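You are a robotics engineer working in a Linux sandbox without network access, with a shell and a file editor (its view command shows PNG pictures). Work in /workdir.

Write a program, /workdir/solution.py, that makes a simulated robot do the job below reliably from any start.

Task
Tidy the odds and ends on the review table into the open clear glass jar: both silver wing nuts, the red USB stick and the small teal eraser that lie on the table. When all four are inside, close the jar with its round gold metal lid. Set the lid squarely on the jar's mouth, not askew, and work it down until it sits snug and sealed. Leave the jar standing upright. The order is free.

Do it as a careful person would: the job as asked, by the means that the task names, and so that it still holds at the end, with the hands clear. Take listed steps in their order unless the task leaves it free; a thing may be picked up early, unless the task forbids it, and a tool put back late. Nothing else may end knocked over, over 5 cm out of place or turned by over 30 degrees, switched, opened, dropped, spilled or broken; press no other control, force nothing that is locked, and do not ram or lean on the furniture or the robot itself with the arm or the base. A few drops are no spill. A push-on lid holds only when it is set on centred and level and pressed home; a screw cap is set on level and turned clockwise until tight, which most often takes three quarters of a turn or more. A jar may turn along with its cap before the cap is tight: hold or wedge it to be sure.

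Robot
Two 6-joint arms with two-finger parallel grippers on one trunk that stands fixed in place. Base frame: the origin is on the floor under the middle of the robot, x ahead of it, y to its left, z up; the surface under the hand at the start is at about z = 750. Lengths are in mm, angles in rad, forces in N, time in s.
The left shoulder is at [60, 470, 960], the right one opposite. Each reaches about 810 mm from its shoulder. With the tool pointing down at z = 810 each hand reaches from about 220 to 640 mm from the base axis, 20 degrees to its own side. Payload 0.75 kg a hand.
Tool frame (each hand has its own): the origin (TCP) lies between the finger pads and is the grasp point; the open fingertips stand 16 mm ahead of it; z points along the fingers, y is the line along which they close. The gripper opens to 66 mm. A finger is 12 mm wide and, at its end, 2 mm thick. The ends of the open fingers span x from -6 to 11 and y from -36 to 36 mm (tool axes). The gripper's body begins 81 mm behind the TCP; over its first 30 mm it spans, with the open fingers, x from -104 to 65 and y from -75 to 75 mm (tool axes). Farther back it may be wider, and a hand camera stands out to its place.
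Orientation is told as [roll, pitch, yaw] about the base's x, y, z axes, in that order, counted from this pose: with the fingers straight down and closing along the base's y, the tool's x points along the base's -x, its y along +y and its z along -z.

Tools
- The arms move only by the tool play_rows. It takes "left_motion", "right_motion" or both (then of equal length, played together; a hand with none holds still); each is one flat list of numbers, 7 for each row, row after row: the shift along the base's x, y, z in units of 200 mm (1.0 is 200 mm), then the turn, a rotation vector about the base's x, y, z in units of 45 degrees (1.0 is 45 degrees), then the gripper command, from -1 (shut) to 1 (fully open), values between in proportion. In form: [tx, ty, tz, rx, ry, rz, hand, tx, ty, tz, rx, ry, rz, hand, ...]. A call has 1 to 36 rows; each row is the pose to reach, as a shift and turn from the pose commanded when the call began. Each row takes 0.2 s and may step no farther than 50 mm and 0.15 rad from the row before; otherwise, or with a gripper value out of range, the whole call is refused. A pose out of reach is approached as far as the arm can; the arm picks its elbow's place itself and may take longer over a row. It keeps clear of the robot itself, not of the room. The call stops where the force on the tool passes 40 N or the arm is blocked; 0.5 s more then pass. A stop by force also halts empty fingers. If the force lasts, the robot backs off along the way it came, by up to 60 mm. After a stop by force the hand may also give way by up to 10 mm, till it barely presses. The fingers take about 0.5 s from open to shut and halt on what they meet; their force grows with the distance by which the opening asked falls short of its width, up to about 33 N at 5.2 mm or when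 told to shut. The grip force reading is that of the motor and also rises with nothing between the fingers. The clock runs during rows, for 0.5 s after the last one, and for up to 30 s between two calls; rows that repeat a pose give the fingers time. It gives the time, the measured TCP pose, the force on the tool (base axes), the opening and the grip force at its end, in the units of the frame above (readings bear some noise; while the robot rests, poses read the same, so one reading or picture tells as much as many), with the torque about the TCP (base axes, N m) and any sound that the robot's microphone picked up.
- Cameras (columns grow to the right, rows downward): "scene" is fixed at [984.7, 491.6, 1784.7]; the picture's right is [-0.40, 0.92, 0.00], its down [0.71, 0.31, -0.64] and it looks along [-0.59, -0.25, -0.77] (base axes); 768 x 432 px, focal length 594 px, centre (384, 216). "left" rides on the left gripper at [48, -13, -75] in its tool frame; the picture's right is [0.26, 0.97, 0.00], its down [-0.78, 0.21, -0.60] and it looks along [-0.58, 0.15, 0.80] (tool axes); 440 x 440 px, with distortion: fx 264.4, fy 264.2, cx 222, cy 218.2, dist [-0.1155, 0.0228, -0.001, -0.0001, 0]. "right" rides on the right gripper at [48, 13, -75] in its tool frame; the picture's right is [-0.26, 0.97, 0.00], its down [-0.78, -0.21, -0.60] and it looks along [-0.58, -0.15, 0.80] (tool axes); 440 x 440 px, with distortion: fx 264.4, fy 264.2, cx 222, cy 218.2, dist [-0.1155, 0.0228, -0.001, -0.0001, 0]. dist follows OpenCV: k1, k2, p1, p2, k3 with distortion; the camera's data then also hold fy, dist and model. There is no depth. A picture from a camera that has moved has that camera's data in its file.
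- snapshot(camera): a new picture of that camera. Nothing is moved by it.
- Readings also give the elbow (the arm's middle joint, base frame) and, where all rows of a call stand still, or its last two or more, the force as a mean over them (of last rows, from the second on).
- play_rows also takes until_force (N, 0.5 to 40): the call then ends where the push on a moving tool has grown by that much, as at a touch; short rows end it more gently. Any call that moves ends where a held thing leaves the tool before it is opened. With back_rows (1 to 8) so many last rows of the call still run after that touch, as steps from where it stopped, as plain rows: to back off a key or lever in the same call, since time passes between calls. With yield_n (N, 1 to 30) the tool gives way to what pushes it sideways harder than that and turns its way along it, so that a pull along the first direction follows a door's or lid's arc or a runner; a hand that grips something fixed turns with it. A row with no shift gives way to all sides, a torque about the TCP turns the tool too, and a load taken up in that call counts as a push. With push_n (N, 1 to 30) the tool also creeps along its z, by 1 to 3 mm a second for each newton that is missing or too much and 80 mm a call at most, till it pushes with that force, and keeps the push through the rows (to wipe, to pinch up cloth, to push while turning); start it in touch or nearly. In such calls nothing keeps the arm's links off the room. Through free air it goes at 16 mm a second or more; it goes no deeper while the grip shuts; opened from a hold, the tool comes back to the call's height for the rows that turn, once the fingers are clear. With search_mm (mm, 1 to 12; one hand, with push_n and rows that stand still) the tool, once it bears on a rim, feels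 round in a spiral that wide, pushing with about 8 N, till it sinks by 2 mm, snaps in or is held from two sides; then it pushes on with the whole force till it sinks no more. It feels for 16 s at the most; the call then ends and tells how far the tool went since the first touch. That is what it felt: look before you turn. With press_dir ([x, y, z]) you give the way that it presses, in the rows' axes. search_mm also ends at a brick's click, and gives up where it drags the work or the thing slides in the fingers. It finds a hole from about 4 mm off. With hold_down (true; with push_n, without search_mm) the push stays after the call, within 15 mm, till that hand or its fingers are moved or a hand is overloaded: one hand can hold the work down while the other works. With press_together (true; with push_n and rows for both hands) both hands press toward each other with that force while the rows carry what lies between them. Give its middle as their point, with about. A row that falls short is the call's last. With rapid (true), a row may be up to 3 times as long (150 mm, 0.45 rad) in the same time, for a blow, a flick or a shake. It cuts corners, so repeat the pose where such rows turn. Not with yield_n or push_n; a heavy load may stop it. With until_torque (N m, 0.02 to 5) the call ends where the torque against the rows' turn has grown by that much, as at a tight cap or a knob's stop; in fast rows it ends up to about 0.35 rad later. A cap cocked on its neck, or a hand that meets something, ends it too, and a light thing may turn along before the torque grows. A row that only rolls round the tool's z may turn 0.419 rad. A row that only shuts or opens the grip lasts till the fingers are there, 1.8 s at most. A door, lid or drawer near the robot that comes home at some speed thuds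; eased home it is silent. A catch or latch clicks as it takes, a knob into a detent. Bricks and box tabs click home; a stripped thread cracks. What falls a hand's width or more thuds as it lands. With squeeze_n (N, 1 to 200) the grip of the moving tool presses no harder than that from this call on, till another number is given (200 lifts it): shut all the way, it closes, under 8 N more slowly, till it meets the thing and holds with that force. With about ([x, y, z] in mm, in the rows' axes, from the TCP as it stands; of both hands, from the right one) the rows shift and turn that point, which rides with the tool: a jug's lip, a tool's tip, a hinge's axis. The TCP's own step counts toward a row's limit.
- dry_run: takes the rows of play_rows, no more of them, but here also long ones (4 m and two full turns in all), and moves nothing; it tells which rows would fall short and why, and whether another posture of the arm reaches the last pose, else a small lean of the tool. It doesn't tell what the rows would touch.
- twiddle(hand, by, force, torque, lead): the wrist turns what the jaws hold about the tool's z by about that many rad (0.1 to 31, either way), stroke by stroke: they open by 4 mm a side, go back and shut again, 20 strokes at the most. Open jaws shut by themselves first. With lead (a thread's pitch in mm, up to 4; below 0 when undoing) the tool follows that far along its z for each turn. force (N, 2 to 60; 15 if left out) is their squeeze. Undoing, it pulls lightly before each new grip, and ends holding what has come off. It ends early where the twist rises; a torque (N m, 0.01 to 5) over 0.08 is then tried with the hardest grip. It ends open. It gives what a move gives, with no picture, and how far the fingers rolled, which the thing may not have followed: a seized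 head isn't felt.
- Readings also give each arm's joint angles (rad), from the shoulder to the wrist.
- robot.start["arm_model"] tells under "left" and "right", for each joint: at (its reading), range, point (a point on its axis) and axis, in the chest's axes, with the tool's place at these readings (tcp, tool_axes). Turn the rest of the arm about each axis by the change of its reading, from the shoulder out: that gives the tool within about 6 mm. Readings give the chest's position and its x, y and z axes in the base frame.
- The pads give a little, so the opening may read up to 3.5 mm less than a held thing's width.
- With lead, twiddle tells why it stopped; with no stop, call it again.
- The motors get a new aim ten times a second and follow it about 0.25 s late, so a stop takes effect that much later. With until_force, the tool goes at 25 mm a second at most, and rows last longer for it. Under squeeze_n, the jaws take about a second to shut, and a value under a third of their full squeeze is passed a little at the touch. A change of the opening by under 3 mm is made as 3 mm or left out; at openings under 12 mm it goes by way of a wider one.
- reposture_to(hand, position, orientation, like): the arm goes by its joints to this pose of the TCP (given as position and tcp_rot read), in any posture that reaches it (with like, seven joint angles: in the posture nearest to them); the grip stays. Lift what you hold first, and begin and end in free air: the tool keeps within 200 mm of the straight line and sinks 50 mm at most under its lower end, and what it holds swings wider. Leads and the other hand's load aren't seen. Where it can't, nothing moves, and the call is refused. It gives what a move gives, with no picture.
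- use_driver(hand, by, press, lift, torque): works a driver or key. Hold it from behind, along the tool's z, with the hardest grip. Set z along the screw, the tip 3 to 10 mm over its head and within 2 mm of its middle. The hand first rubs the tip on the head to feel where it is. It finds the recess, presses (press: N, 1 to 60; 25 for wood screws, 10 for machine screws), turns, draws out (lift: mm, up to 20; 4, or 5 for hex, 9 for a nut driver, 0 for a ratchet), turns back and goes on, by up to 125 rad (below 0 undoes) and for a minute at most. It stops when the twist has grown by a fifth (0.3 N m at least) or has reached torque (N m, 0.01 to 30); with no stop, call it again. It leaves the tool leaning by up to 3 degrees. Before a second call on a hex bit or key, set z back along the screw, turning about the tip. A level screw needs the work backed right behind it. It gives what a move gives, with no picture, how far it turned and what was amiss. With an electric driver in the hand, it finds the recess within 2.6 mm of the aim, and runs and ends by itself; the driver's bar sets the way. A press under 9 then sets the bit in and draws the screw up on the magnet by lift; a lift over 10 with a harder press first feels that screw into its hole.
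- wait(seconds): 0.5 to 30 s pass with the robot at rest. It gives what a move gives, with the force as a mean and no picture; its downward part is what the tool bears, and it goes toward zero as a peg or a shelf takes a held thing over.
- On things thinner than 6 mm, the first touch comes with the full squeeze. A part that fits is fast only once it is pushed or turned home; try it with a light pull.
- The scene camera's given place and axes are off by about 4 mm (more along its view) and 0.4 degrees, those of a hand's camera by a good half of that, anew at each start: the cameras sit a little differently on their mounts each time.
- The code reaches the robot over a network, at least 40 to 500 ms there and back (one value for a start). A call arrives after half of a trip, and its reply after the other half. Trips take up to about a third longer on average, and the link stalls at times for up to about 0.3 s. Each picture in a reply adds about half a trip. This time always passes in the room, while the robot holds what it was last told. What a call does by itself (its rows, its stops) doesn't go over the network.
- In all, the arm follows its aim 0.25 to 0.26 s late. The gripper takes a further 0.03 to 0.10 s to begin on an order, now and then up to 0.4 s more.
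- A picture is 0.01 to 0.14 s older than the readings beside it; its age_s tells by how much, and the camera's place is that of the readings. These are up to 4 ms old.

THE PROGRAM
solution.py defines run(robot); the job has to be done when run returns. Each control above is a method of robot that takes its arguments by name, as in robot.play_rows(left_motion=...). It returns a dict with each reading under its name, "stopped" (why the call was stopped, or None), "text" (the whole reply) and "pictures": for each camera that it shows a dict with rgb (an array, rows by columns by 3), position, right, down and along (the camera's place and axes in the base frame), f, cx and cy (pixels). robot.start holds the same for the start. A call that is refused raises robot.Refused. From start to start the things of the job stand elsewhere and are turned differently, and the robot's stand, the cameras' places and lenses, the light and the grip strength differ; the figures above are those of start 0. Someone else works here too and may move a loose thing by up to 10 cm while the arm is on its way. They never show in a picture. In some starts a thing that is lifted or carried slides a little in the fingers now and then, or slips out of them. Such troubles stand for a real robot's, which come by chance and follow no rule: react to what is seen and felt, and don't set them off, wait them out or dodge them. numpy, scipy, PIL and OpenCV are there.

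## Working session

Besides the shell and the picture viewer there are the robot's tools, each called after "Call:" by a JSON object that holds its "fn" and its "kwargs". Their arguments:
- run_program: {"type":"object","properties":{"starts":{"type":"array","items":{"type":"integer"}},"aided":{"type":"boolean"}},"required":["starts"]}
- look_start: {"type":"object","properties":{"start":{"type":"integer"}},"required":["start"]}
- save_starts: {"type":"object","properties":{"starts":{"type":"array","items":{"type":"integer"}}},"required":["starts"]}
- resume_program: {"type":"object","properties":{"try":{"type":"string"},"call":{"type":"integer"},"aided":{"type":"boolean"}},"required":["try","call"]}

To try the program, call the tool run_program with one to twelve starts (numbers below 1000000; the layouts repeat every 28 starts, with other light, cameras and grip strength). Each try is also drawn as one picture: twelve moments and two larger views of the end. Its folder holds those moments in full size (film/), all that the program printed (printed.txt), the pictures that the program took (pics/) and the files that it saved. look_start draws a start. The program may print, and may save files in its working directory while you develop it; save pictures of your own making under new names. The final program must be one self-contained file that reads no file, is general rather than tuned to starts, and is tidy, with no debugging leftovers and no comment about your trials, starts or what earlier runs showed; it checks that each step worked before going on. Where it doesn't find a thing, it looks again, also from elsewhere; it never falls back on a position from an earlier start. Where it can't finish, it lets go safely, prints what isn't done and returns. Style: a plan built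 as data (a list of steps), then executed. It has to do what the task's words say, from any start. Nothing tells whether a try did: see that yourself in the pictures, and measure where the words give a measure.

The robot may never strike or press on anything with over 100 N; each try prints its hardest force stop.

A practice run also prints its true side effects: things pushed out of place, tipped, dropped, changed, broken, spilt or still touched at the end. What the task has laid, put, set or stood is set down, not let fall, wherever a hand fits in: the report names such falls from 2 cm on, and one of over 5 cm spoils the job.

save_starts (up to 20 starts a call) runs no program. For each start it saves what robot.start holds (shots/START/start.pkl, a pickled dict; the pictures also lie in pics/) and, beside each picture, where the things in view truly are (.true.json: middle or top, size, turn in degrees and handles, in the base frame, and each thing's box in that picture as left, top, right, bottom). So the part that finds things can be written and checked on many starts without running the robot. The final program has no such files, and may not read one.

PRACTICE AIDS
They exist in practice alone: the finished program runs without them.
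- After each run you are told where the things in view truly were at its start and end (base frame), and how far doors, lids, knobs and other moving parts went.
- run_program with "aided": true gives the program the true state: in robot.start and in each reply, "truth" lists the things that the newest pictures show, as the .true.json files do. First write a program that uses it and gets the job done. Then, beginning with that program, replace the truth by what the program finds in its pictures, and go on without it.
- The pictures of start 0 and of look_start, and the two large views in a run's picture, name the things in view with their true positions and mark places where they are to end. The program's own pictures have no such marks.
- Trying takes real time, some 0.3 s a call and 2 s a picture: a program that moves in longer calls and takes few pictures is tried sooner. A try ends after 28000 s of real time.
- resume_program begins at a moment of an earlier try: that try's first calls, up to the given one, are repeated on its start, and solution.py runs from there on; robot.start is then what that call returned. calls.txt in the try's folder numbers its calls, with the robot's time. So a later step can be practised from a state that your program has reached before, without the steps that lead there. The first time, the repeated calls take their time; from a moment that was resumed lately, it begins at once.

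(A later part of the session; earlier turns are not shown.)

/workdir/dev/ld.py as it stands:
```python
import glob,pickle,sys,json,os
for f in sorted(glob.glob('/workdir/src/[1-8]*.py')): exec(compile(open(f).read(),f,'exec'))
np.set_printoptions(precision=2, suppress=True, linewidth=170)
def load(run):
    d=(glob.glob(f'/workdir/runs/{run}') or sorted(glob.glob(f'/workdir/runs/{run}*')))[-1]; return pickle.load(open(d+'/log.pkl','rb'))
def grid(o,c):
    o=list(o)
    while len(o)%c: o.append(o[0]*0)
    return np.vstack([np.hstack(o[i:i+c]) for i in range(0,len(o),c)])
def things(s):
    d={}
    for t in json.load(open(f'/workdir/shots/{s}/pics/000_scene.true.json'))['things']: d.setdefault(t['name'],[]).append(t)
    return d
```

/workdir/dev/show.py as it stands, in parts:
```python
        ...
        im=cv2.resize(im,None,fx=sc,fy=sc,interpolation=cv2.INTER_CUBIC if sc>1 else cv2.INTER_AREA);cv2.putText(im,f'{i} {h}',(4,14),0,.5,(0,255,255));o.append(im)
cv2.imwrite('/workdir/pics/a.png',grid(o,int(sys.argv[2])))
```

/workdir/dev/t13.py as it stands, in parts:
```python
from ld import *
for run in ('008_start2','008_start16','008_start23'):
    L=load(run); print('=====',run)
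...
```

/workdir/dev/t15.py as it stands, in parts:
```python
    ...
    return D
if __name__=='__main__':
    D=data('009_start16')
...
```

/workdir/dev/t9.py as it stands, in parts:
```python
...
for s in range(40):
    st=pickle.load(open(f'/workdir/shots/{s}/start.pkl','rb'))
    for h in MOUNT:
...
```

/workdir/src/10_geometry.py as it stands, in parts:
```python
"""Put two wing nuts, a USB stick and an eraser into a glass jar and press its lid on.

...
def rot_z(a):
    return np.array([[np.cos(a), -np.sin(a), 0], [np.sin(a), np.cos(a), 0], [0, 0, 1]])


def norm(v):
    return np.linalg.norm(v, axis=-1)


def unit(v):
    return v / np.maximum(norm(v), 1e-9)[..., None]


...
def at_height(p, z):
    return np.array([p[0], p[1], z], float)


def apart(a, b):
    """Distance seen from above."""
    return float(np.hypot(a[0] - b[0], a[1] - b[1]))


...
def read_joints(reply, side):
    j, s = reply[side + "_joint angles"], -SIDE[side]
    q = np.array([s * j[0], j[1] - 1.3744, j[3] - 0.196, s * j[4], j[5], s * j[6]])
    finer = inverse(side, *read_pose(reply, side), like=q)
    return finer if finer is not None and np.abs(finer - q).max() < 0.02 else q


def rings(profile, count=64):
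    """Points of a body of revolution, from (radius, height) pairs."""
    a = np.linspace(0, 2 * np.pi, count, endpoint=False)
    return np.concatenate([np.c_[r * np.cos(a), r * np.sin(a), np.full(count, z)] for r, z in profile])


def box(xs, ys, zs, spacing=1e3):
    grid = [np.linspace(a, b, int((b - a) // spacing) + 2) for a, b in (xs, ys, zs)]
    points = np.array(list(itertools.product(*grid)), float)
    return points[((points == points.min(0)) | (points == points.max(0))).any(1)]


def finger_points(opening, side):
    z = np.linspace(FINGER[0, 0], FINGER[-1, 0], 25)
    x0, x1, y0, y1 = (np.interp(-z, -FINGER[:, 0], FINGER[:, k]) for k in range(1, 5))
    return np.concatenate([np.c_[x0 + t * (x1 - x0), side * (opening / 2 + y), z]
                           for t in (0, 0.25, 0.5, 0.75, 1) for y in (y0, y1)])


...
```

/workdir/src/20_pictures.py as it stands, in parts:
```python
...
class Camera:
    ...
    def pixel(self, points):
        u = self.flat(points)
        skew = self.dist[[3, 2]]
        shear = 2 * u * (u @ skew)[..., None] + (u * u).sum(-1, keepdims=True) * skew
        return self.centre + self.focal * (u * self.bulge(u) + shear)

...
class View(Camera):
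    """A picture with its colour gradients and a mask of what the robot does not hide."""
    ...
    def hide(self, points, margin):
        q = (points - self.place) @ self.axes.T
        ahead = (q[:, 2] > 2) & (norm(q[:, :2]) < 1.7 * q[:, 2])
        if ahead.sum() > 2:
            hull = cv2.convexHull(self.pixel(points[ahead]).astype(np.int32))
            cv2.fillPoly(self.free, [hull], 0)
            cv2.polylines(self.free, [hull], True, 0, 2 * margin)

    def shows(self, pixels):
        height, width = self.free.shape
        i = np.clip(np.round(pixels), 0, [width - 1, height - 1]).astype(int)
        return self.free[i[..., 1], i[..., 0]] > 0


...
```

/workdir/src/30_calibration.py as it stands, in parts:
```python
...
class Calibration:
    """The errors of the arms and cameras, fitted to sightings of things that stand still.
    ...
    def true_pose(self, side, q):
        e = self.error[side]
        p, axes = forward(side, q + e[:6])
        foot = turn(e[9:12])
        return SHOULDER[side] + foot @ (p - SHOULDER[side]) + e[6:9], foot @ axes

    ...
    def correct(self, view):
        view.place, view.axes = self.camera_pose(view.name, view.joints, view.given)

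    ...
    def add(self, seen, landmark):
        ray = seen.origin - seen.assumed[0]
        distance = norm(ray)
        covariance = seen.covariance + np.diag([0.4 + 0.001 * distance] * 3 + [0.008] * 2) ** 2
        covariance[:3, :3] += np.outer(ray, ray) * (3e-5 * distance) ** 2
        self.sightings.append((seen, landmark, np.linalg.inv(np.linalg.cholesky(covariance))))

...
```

```bash
cd /workdir; for s in 16 23 14 5; do echo "#### $s"; grep -v -e misfit -e '\] left' -e '\] right' -e '\] scene' runs/010_start$s/notes.txt | grep -e '==' -e err -e shut -e lift -e over -e 'truth \[[0-9]' | sed -e 's/ None None//' -e 's/ jar .*//' -e 's/\.0//g' -e 's/ F \[.*//' | tr '\n' ';' | sed 's/;\[[0-9]*\] ==/\n==/g'; echo; done
```

```text
#### 16
[31] truth [399, -130, 756] 89 0
== eraser right;[33] truth [399, -130, 756] 89 0;[35] truth [406, -71, 756] 89 0;[37] err [-0.5 -0.5  0. ];[38] shut [ 399.7 -153.6  768.6] w 0 gf 25.2;[39] lift [ 391.8 -175.4  806. ] w 0 gf 25.2;[40] truth [411, -33, 756] 89 0;[41] over [349.8  15.4 918.8] w 0 gf 25.7;[42] truth [411, -33, 756] 89 0;[45] err [-1.5 -2.   0.1];[51] truth [516, 267, 754] -177 0
== usb stick left;[53] truth [516, 267, 754] -177 0;[55] truth [516, 267, 754] -177 0;[59] err [-1.3  0.7  0.2];[60] shut [522.2 268.5 767. ] w 16.7 gf 33.6;[61] lift [525.5 267.4 808.2] w 16.7 gf 33;[62] truth [519, 268, 796] -177 0;[63] over [357.   24.7 926.5] w 16.7 gf 33.1;[64] truth [352, 28, 914] 123 1;[69] err [-0.8  0.6 -2.3];[75] truth [378, 105, 760] -179 0
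== wing nut left;[77] truth [378, 105, 760] -179 0;[79] truth [378, 105, 760] -179 0;[84] err [ 1.4 -0.1  0.7];[85] shut [384.1 106.2 768.9] w 12.8 gf 33;[86] lift [404.8 112.1 804.6] w 12.8 gf 33.6;[87] truth [398, 112, 795] -178 0;[88] over [355.5  23.8 926.1] w 11.7 gf 33.1;[89] truth [457, 89, 760] 175 0;[93] err [-0.9  0.7  0.2];[99] truth [457, 89, 760] 175 0
== wing nut left;[101] truth [457, 89, 760] 175 0;[103] truth [457, 89, 760] 175 0;[106] err [-0.5  1.3  0.2];[107] shut [461.9  90.9 769.7] w 11.7 gf 33.5;[108] lift [464.   93.2 813.3] w 11.7 gf 33.1;[109] truth [460, 93, 804] 175 5;[110] over [355.4  24.1 927.1] w 11.7 gf 33;[111] truth [352, 26, 918] 123 2;[114] err [-0.7  1.  -0.9];
#### 23
[30] truth [415, -451, 756] -152 0
== eraser right;[32] truth [415, -451, 756] -152 0;[34] truth [415, -451, 756] -152 0;[36] err [-0.2  0.  -0.7];[37] shut [ 420.9 -447.2  766.5] w 20.8 gf 32.7;[38] lift [ 419.3 -446.9  809.4] w 20.8 gf 32.7;[39] truth [413, -451, 799] -152 1;[40] over [ 482.8 -110.7  921.5] w 20.8 gf 33.1;[41] truth [480, -114, 911] -140 7;[44] err [-1.1 -1.4 -1.3];[50] truth [362, 217, 754] -144 0
== usb stick left;[52] truth [362, 217, 754] -144 0;[54] truth [362, 217, 754] -144 0;[57] err [-1.1  1.6 -0.8];[58] shut [368.3 225.5 765.8] w 16.7 gf 32.8;[59] lift [370.3 224.9 809.2] w 16.7 gf 32.9;[60] truth [364, 217, 798] -144 0;[61] over [460.6 -62.7 901.7] w 16.7 gf 33.1;[62] truth [459, -67, 888] 126 35;[65] err [-1.  -0.1  0.2];[71] truth [333, 88, 760] -53 0
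== wing nut right;[73] truth [333, 88, 760] -53 0;[75] truth [333, 88, 760] -53 0;[80] err [-0.8  0.5 -0.1];[81] shut [336.9  89.3 768.5] w 12.7 gf 33.5;[82] lift [345.2  68.5 804.9] w 11.8 gf 33.6;[83] truth [344, 68, 796] -72 1;[84] over [ 482.9 -104.1  929.4] w 11.8 gf 33;[85] truth [322, -1, 760] -65 0;[88] err [-2.2 -2.4 -0.7];[94] truth [322, -1, 760] -65 0
== wing nut right;[96] truth [322, -1, 760] -65 0;[98] truth [322, -1, 760] -65 0;[101] err [-1.   0.6  0.7];[102] shut [322.2   4.7 766.5] w 11.5 gf 32.8;[103] lift [323.6   6.1 807.6] w 11.5 gf 33;[104] truth [324, 0, 801] -65 1;[105] over [ 481.4 -106.1  927. ] w 11.5 gf 33.2;[106] truth [477, -112, 920] -139 7;[110] err [-0.2  0.  -1. ];
#### 14
[31] truth [457, -253, 756] 53 0
== eraser right;[33] truth [457, -253, 756] 53 0;[35] truth [467, -325, 756] 53 0;[38] err [-1.7 -0.4 -0.4];[39] shut [ 459. -250.  766.] w 0 gf 24.1;[40] lift [ 461.8 -248.2  811. ] w 0 gf 24.1;[41] truth [470, -348, 756] 53 0;[42] over [391.5 -34.7 925.7] w 0 gf 24;[43] truth [470, -348, 756] 53 0;[49] err [-1.3 -1.8  0.3];[55] truth [372, 306, 754] -75 0
== usb stick left;[57] truth [372, 306, 754] -75 0;[59] truth [372, 306, 754] -75 0;[61] err [-0.9  0.2  0.2];[62] shut [373.6 307.4 766.7] w 17.1 gf 31.4;[63] lift [376.5 307.1 810.6] w 17.1 gf 30.7;[64] truth [376, 306, 798] -75 0;[65] over [383.5 -14.3 917. ] w 17.1 gf 31.3;[66] truth [382, -18, 905] -56 11;[74] err [-2.3  1.8 -2.8];[80] truth [573, 45, 760] -120 0
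== wing nut left;[82] truth [573, 45, 760] -120 0;[84] truth [573, 45, 760] -120 0;[86] err [-2.6  2.1 -0.3];[87] shut [571.9  53.8 770.1] w 11.5 gf 31.2;[88] lift [570.5  76.8 804.9] w 11.5 gf 30.8;[89] truth [570, 65, 795] -84 4;[90] over [385.7 -16.  931.9] w 11.5 gf 31.3;[91] truth [476, 164, 760] 65 0;[96] err [ 0.4  0.2 -0.4];[102] truth [476, 164, 760] 65 0
== wing nut left;[104] truth [476, 164, 760] 65 0;[106] truth [476, 164, 760] 65 0;[109] err [-1.2 -0.1 -2.1];[110] shut [476.7 162.1 764.9] w 11.5 gf 31.3;[111] lift [478.9 161.3 812.8] w 11.5 gf 31.3;[112] truth [478, 163, 807] 65 0;[113] over [384.9 -16.6 929.5] w 11.5 gf 31.1;[114] truth [398, -7, 760] -24 114;[119] err [-0.1  0.5 -1.1];
#### 5
[31] truth [381, -266, 756] -125 0
== eraser right;[33] truth [381, -266, 756] -125 0;[35] truth [381, -266, 756] -125 0;[38] err [-1.3 -0.8 -0.8];[39] shut [ 379.5 -267.5  766.3] w 20.7 gf 33.1;[40] lift [ 381.6 -267.   807.9] w 20.7 gf 32.9;[41] truth [383, -266, 797] -125 0;[42] over [445.  -12.  916.1] w 20.7 gf 33.6;[43] truth [447, -8, 906] -130 20;[50] err [-3.  -2.4 -6.5];[56] truth [445, 396, 754] 84 0
== usb stick left;[58] truth [445, 396, 754] 84 0;[60] truth [445, 396, 754] 84 0;[62] err [-0.7 -0.1 -0.5];[63] shut [441.5 387.9 766.3] w 16.6 gf 33.1;[64] lift [443.5 388.1 810.3] w 16.6 gf 32.9;[65] truth [444, 397, 799] 84 0;[66] over [450.3  29.3 917.4] w 16.6 gf 32.5;[67] truth [449, 34, 904] 131 14;[71] err [-0.3  0.1 -1. ];[77] truth [581, 111, 760] 44 0
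== wing nut left;[79] truth [581, 111, 760] 44 0;[81] truth [581, 111, 760] 44 0;[85] err [-0.   0.7 -0.2];[86] shut [576.6 110.5 770.1] w 12.9 gf 32.8;[87] lift [563.7 112.1 809.6] w 12.9 gf 33.1;[88] truth [568, 113, 800] 32 9;[89] over [448.1  26.6 927.6] w 12.9 gf 32.9;[90] truth [451, 26, 918] -27 3;[94] err [-1.2  0.  -1.1];[100] truth [367, 153, 760] 33 0
== wing nut left;[102] truth [367, 153, 760] 33 0;[104] truth [367, 153, 760] 33 0;[110] err [-0.1  0.8 -0.8];[111] shut [367.6 152.2 766.2] w 11.5 gf 32.9;[112] lift [367.8 151.1 808.9] w 11.5 gf 33.2;[113] truth [368, 151, 802] 33 0;[114] over [448.9  26.2 921.3] w 11.5 gf 33.1;[115] truth [451, 27, 915] -49 15;[118] err [-0.9  0.8 -0. ];
```

```bash
cd /workdir/dev; cat > data.py <<'E'
from ld import *
def views(run):
    """(index, View corrected, truth list, offset) for all pictures of a logged run"""
    L=load(run); cal=Calibration(); off=np.zeros(3)
    for n,kw,r in L:
        for k,v in kw.get('_keep',[]):
            if k=='cal': cal.error,cal.mount_shifts,cal.landmarks=v
            if k=='off': off=v
    reading=L[0][2]
    for i,(n,kw,r) in enumerate(L):
        if 'time' in r: reading=r
        if n!='snapshot': continue
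        name=kw['camera']; q=None if name=='scene' else read_joints(reading,name)
        v=View(r['pictures'][name],name,q); cal.correct(v)
        if name!='scene':
            p,A=cal.true_pose(name,q)
            for s in (1,-1): v.hide(p+finger_points(reading[name+'_width'],s)@A.T,6)
        else:
            pass
        yield i,v,r.get('truth',[]),off
E
cat > t21.py <<'E'
from data import *
o=[]
for run in ('010_start16','010_start23','010_start14','010_start5','008_start2'):
    for i,v,T,off in views(run):
        if v.name=='scene' or i<31: continue
        for t in T:
            if t['name']=='wing nut' and abs(t['centre'][2]-760)<1.5 and t['tilt']<3:
                c=np.array(t['centre'])+off; d=norm(c-v.place)
                if d>260 or not v.shows(v.pixel(c)): continue
                g=(np.mgrid[:160,:160].transpose(1,2,0)[...,::-1]-79.5)/2.8
                P=at_height(c,762)+np.concatenate([g*[1,-1],g[...,:1]*0],-1)@rot_z(np.radians(t['yaw'])).T
                m=v.pixel(P).astype(np.float32); im=cv2.remap(v.rgb[...,::-1],m[...,0],m[...,1],cv2.INTER_CUBIC)
                cv2.putText(im,f'{run[9:]}:{i} {d:.0f} {np.degrees(np.arccos((v.place-c)[2]/d)):.0f}',(2,10),0,.35,(0,255,255)); o.append(im)
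print(len(o)); cv2.imwrite('/workdir/pics/a.png',grid(o[:40],8))
E
python3 t21.py
```

```text
26
```

View /workdir/pics/a.png

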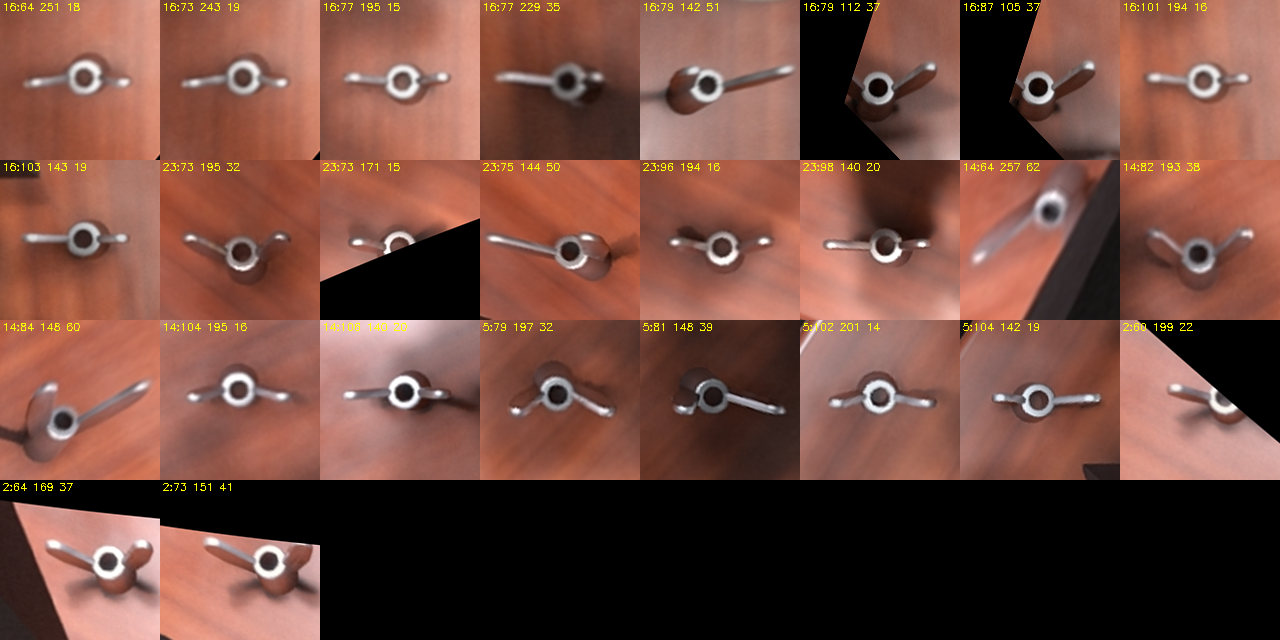

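```bash
cd /workdir/dev; cat > t22.py <<'E'
from ld import *
def scene(s):
    st=pickle.load(open(f'/workdir/shots/{s}/start.pkl','rb')); return View(st['pictures']['scene'],'scene')
def top(view,xs,ys,z):
    g=np.stack(np.meshgrid(np.arange(*xs),np.arange(*ys),[z],indexing='ij'),-1)[:,:,0].astype(float)
    m=view.pixel(g).astype(np.float32)
    return cv2.remap(view.rgb,m[...,0],m[...,1],cv2.INTER_CUBIC,borderMode=cv2.BORDER_REPLICATE)
if __name__=='__main__':
    o=[]
    for s in range(40):
        v=scene(s); T=things(s)
        for t in T['wing nut']+T['usb stick']+T['eraser']:
            c=t['centre']; im=top(v,(c[0]-40,c[0]+40),(c[1]-40,c[1]+40),c[2]+2)[...,::-1].copy(); cv2.putText(im,str(s),(1,9),0,.33,(0,255,255)); o.append(im)
    cv2.imwrite('/workdir/pics/a.png',grid(o,16))
E
python3 t22.py
```

```text
(no output)
```

View /workdir/pics/a.png

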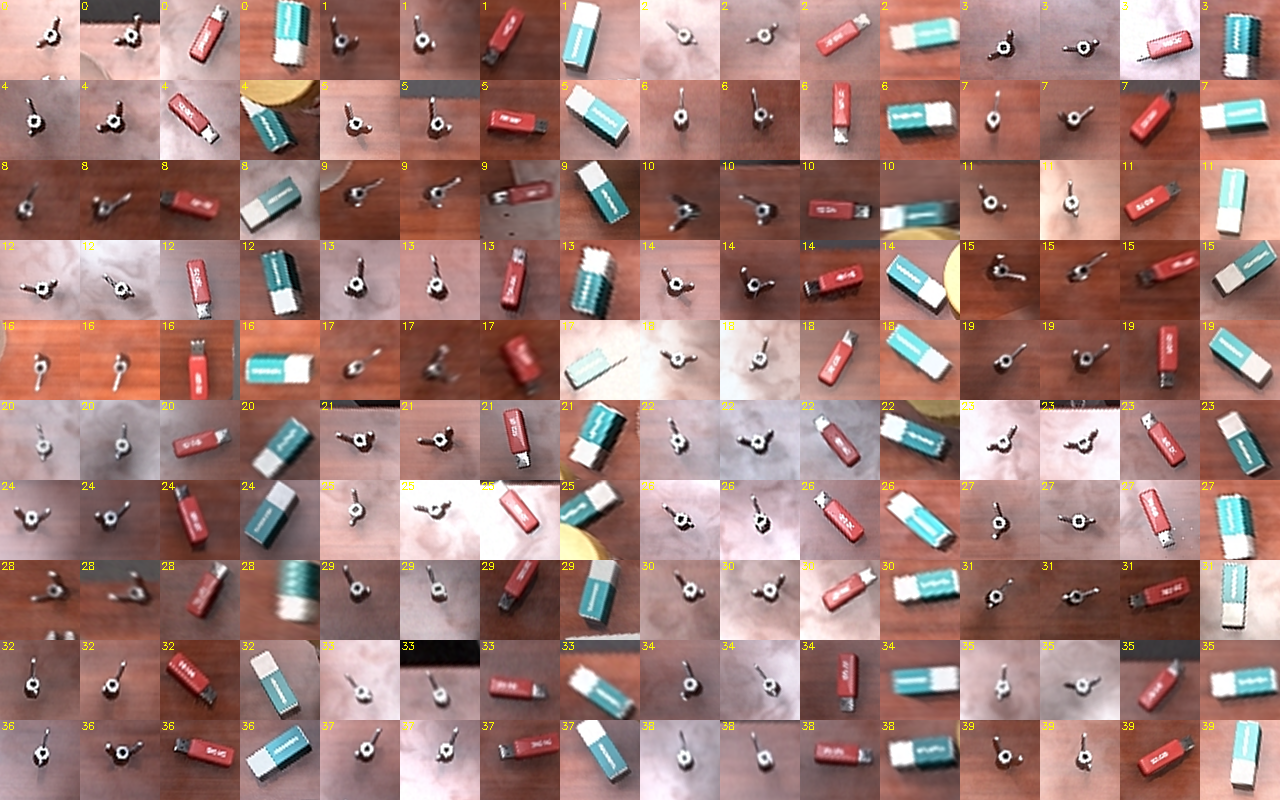

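```bash
cd /workdir; cat > src/25_things.py <<'E'
# ---------------------------------------------------------------- small things

@dataclass(frozen=True)
class Kind:
    """A sort of small thing: its size, the patch that it shows from above, and how it may be gripped."""
    name: str
    size: tuple
    patch: tuple
    patch_lengths: tuple
    patch_widths: tuple
    faintest: float
    opening: float
    held_widths: tuple
    twists: tuple
    shifts: tuple


ERASER = Kind("eraser", (62, 22, 12), ("teal", 40), (24, 62), (9, 42), 0.05,
              40, (8, 26), (0, 0.3, -0.3), (0, 10, -10, 19, -19))
USB_STICK = Kind("USB stick", (58, 18, 9), ("red", 45), (26, 62), (7, 36), 0.15,
                 36, (5, 22), (0, 0.3, -0.3), (-3, -13, 5))
WING_NUT = Kind("wing nut", (38, 14, 19), ("metal", 38), (16, 54), (4, 28), 0.06,
                34, (5, 22), (0, 0.3, -0.3, 0.6, -0.6), (0,))


@dataclass
class Thing:
    """A small thing on the table; its yaw points to its uncoloured end."""
    kind: Kind
    place: np.ndarray
    yaw: float
    score: float = 0.0

    def corners(self):
        length, width, height = self.kind.size
        return self.place + box((-length / 2, length / 2), (-width / 2, width / 2), (0, height)) @ rot_z(self.yaw).T


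class TopView:
    """A picture laid out on a level over the table, one pixel to the millimetre."""

    def __init__(self, view, low, high, z):
        self.low = np.array(low[:2], float)
        x, y = np.meshgrid(np.arange(low[0], high[0]), np.arange(low[1], high[1]), indexing="ij")
        points = np.stack([x, y, np.full_like(x, z)], -1)
        pixels = view.pixel(points).astype(np.float32)
        self.free = view.shows(pixels) & (unit(points - view.place) @ view.axes[2] > 0.55)
        self.rgb = cv2.remap(view.rgb, pixels[..., 0], pixels[..., 1], cv2.INTER_CUBIC, borderMode=cv2.BORDER_REPLICATE)
        self.tone, near, self.ground = (self.tones(cv2.medianBlur(self.rgb, k)) for k in (1, 25, 75))
        light, warm, _ = (self.tone - near).transpose(2, 0, 1)
        self.maps = {"teal": -self.tone[..., 1], "red": (self.tone - self.ground) @ np.float32([0, 1, -2]),
                     "metal": np.hypot(0.6 * light, warm)}

    @staticmethod
    def tones(rgb):
        """Lightness, red against green, and green against blue."""
        r, g, b = np.log(cv2.GaussianBlur(rgb.astype(np.float32), (0, 0), 0.9) + 15).transpose(2, 0, 1)
        return np.stack([(r + g + b) / 3, r - g, g - b], -1)

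    def sample(self, image, cells):
        i = np.clip(np.round(cells), 0, np.array(self.free.shape) - 1).astype(int)
        return image[i[..., 0], i[..., 1]]

    def patches(self, kind):
        """Cells of the patches that stand out in this kind's map, strongest first, with their strength."""
        metal = kind.patch[0] == "metal"
        image = self.maps[kind.patch[0]] * self.free
        peaks = cv2.blur(image, (11, 11))
        for _ in range(60 if metal else 12):
            peak = np.unravel_index(peaks.argmax(), peaks.shape)
            strength = peaks[peak]
            if strength < kind.faintest:
                return
            corner = np.maximum(np.array(peak) - 60, 0)
            window = tuple(slice(c, p + 60) for c, p in zip(corner, peak))
            mask = (image[window] > 0.45 * strength).astype(np.uint8)
            labels = cv2.connectedComponents(cv2.morphologyEx(mask, cv2.MORPH_CLOSE, np.ones((7, 7), np.uint8)))[1]
            cells = np.argwhere(labels)
            own = labels == labels[tuple(cells[norm(cells + corner - peak).argmin()])]
            peaks[window][cv2.dilate(own.astype(np.uint8), np.ones((15, 15), np.uint8)) > 0] = 0
            peaks[peak] = 0
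            yield np.argwhere(own & (mask > 0) if metal else own) + corner, strength

    def things(self, kind):
        """The things of this kind in the picture, likeliest first."""
        found = []
        for cells, strength in self.patches(kind):
            if len(cells) < 30:
                continue
            along = np.linalg.eigh(np.cov(cells.T))[1][:, 1]
            frame = np.array([along, [-along[1], along[0]]])
            low, high = np.percentile(cells @ frame.T, [1, 99], axis=0)
            centre, (length, width) = (low + high) / 2 @ frame, high - low + 1
            if not (kind.patch_lengths[0] < length < kind.patch_lengths[1]
                    and kind.patch_widths[0] < width < kind.patch_widths[1]):
                continue
            around = centre + rings([(1, 0)])[:, :2] * ([length, width] + np.array(14.0)) * 0.62 @ frame
            if self.sample(self.free, around).mean() < 0.8:
                continue
            found.append(dict(centre=centre + self.low, along=along, length=length, width=width, strength=strength,
                              ring=np.mean(np.abs(self.sample(self.maps[kind.patch[0]], around))) / strength,
                              ground=self.sample(self.ground, centre), mean=cells.mean(0) + self.low, n=len(cells),
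                              tone=self.sample(self.tone, cells).mean(0), ratio=np.sqrt(np.divide(*np.linalg.eigvalsh(np.cov(cells.T))))))
        return found


E
cd dev; cat > t23.py <<'E'
from t22 import *
import time
R={k.name:([],[]) for k in (ERASER,USB_STICK,WING_NUT)}
t0=time.time()
for s in range(40):
    v=scene(s); T=things(s); tv=TopView(v,(190.,-580.),(720.,580.),759)
    for k in (ERASER,USB_STICK,WING_NUT):
        F=tv.things(k); used=set()
        for t in T[k.name.lower()]:
            c=[i for i,f in enumerate(F) if apart(f['centre'],t['centre'])<38]
            if not c: print('MISS',s,k.name,t['centre']); continue
            used.add(c[0]); R[k.name][0].append((s,F[c[0]]))
        R[k.name][1].extend((s,f) for i,f in enumerate(F) if i not in used)
print(time.time()-t0)
pickle.dump(R,open('/tmp/R.pkl','wb'))
for k,(P,N) in R.items():
    print(k,len(P),len(N))
    for key in ('length','width','strength','ring','n','ratio','ground','tone'):
        print('  ',key,*[np.percentile([f[key] for s,f in X],[0,5,50,95,100],axis=0).T.tolist().__repr__() if 0 else np.round(np.percentile([f[key] for s,f in X],[0,5,50,95,100],axis=0).T,2).tolist() for X in (P,N) if X])
E
python3 t23.py
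```

```text
MISS 0 wing nut [350.0, 55.0, 760.0]
MISS 10 wing nut [505.0, 121.0, 760.0]
MISS 17 wing nut [440.0, 323.0, 760.0]
MISS 28 wing nut [597.0, 141.0, 760.0]
MISS 28 wing nut [350.0, 55.0, 760.0]
MISS 33 wing nut [367.0, 153.0, 760.0]
7.810617923736572
eraser 40 25
   length [32.4, 34.6, 36.7, 38.73, 39.32] [26.0, 26.02, 57.05, 60.82, 61.1]
   width [22.4, 23.23, 25.83, 29.56, 30.16] [14.96, 20.9, 27.38, 29.02, 40.44]
   strength [0.08, 0.26, 0.52, 0.71, 0.76] [0.06, 0.06, 0.12, 0.22, 0.32]
   ring [0.31, 0.34, 0.53, 0.77, 0.84] [0.26, 0.37, 1.89, 3.68, 5.01]
   n [682.0, 790.2, 884.5, 991.05, 1019.0] [440.0, 453.6, 948.0, 1592.4, 1697.0]
   ratio [0.57, 0.61, 0.69, 0.78, 0.8] [0.28, 0.35, 0.48, 0.91, 0.93]
   ground [[4.43, 4.64, 4.93, 5.33, 5.55], [0.04, 0.09, 0.27, 0.41, 0.48], [-0.03, -0.01, 0.08, 0.15, 0.23]] [[4.56, 4.59, 4.81, 5.12, 5.22], [-0.05, 0.03, 0.28, 0.42, 0.46], [-0.08, -0.08, 0.04, 0.17, 0.19]]
   tone [[4.56, 4.69, 5.08, 5.4, 5.49], [-0.57, -0.55, -0.42, -0.21, -0.07], [-0.09, -0.07, -0.02, 0.02, 0.02]] [[3.63, 4.51, 4.9, 5.07, 5.1], [-0.38, -0.28, -0.1, -0.06, -0.04], [-0.24, -0.22, -0.08, 0.11, 0.29]]
USB stick 40 97
   length [42.5, 43.02, 45.57, 48.71, 50.71] [27.88, 28.9, 45.48, 59.67, 61.94]
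   width [18.27, 19.08, 20.36, 23.64, 29.45] [8.11, 12.31, 24.31, 33.94, 35.22]
   strength [0.39, 0.41, 0.51, 0.74, 0.77] [0.15, 0.16, 0.27, 0.6, 1.15]
   ring [0.04, 0.05, 0.08, 0.14, 0.23] [0.09, 0.14, 0.35, 1.03, 2.48]
   n [455.0, 616.0, 849.0, 1035.7, 1166.0] [242.0, 308.0, 659.0, 1198.8, 1466.0]
   ratio [0.35, 0.4, 0.44, 0.53, 0.62] [0.16, 0.26, 0.53, 0.76, 0.83]
   ground [[4.2, 4.34, 4.72, 5.33, 5.51], [0.06, 0.1, 0.34, 0.56, 0.64], [-0.06, -0.04, 0.04, 0.22, 0.25]] [[3.1, 4.31, 4.81, 5.49, 5.58], [-0.08, -0.0, 0.21, 0.46, 0.5], [-0.06, -0.0, 0.19, 0.33, 0.38]]
   tone [[4.39, 4.46, 4.72, 5.04, 5.07], [0.41, 0.48, 0.63, 0.83, 0.83], [-0.07, -0.05, -0.0, 0.07, 0.08]] [[3.07, 3.72, 4.63, 5.48, 5.56], [-0.05, -0.0, 0.28, 0.51, 0.89], [-0.6, -0.05, 0.07, 0.18, 0.24]]
wing nut 74 202
   length [17.85, 22.98, 36.0, 41.47, 46.27] [16.07, 16.47, 25.06, 49.08, 53.4]
   width [14.12, 14.87, 17.18, 25.34, 27.84] [4.22, 8.46, 13.04, 25.68, 27.6]
   strength [0.22, 0.23, 0.43, 0.54, 0.67] [0.06, 0.08, 0.25, 0.53, 0.76]
   ring [0.01, 0.03, 0.05, 0.09, 0.09] [0.04, 0.07, 0.11, 0.28, 0.42]
   n [133.0, 181.25, 301.5, 426.75, 485.0] [56.0, 97.0, 196.0, 448.9, 598.0]
   ratio [0.29, 0.35, 0.48, 0.66, 0.8] [0.1, 0.23, 0.49, 0.85, 0.93]
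   ground [[4.37, 4.49, 5.07, 5.45, 5.59], [0.02, 0.07, 0.23, 0.54, 0.6], [-0.06, -0.05, 0.01, 0.23, 0.26]] [[3.35, 4.1, 4.8, 5.39, 5.57], [-0.03, 0.02, 0.28, 0.5, 0.57], [-0.12, -0.06, 0.07, 0.22, 0.28]]
   tone [[4.26, 4.43, 4.71, 5.11, 5.14], [0.04, 0.08, 0.18, 0.31, 0.33], [-0.08, -0.05, 0.01, 0.08, 0.1]] [[2.88, 3.62, 4.8, 5.42, 5.49], [-0.47, 0.01, 0.11, 0.44, 0.71], [-0.66, -0.06, 0.02, 0.35, 0.5]]
```

```bash
cd /workdir/dev; cat > t24.py <<'E'
from t22 import *
R=pickle.load(open('/tmp/R.pkl','rb')); o=[]
for s in map(int,sys.argv[1:]):
    v=scene(s); tv=TopView(v,(190.,-580.),(720.,580.),759)
    im=tv.rgb[...,::-1].copy(); im[~tv.free]//=3
    m=cv2.cvtColor(np.clip(tv.maps['metal']*500,0,255).astype(np.uint8),cv2.COLOR_GRAY2BGR)
    for k,col in (('eraser',(255,255,0)),('USB stick',(0,0,255)),('wing nut',(0,255,0))):
        for X,th in zip(R[k],(2,1)):
            for ss,f in X:
                if ss==s:
                    for I in (im,m): cv2.circle(I,tuple((f['centre']-tv.low)[::-1].astype(int)),28,col,th)
    o+=[cv2.resize(I,None,fx=.7,fy=.7,interpolation=cv2.INTER_AREA) for I in (im,m)]
cv2.imwrite('/workdir/pics/a.png',grid(o,2))
E
python3 t24.py 0 10 28
```

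```text
(no output)
```

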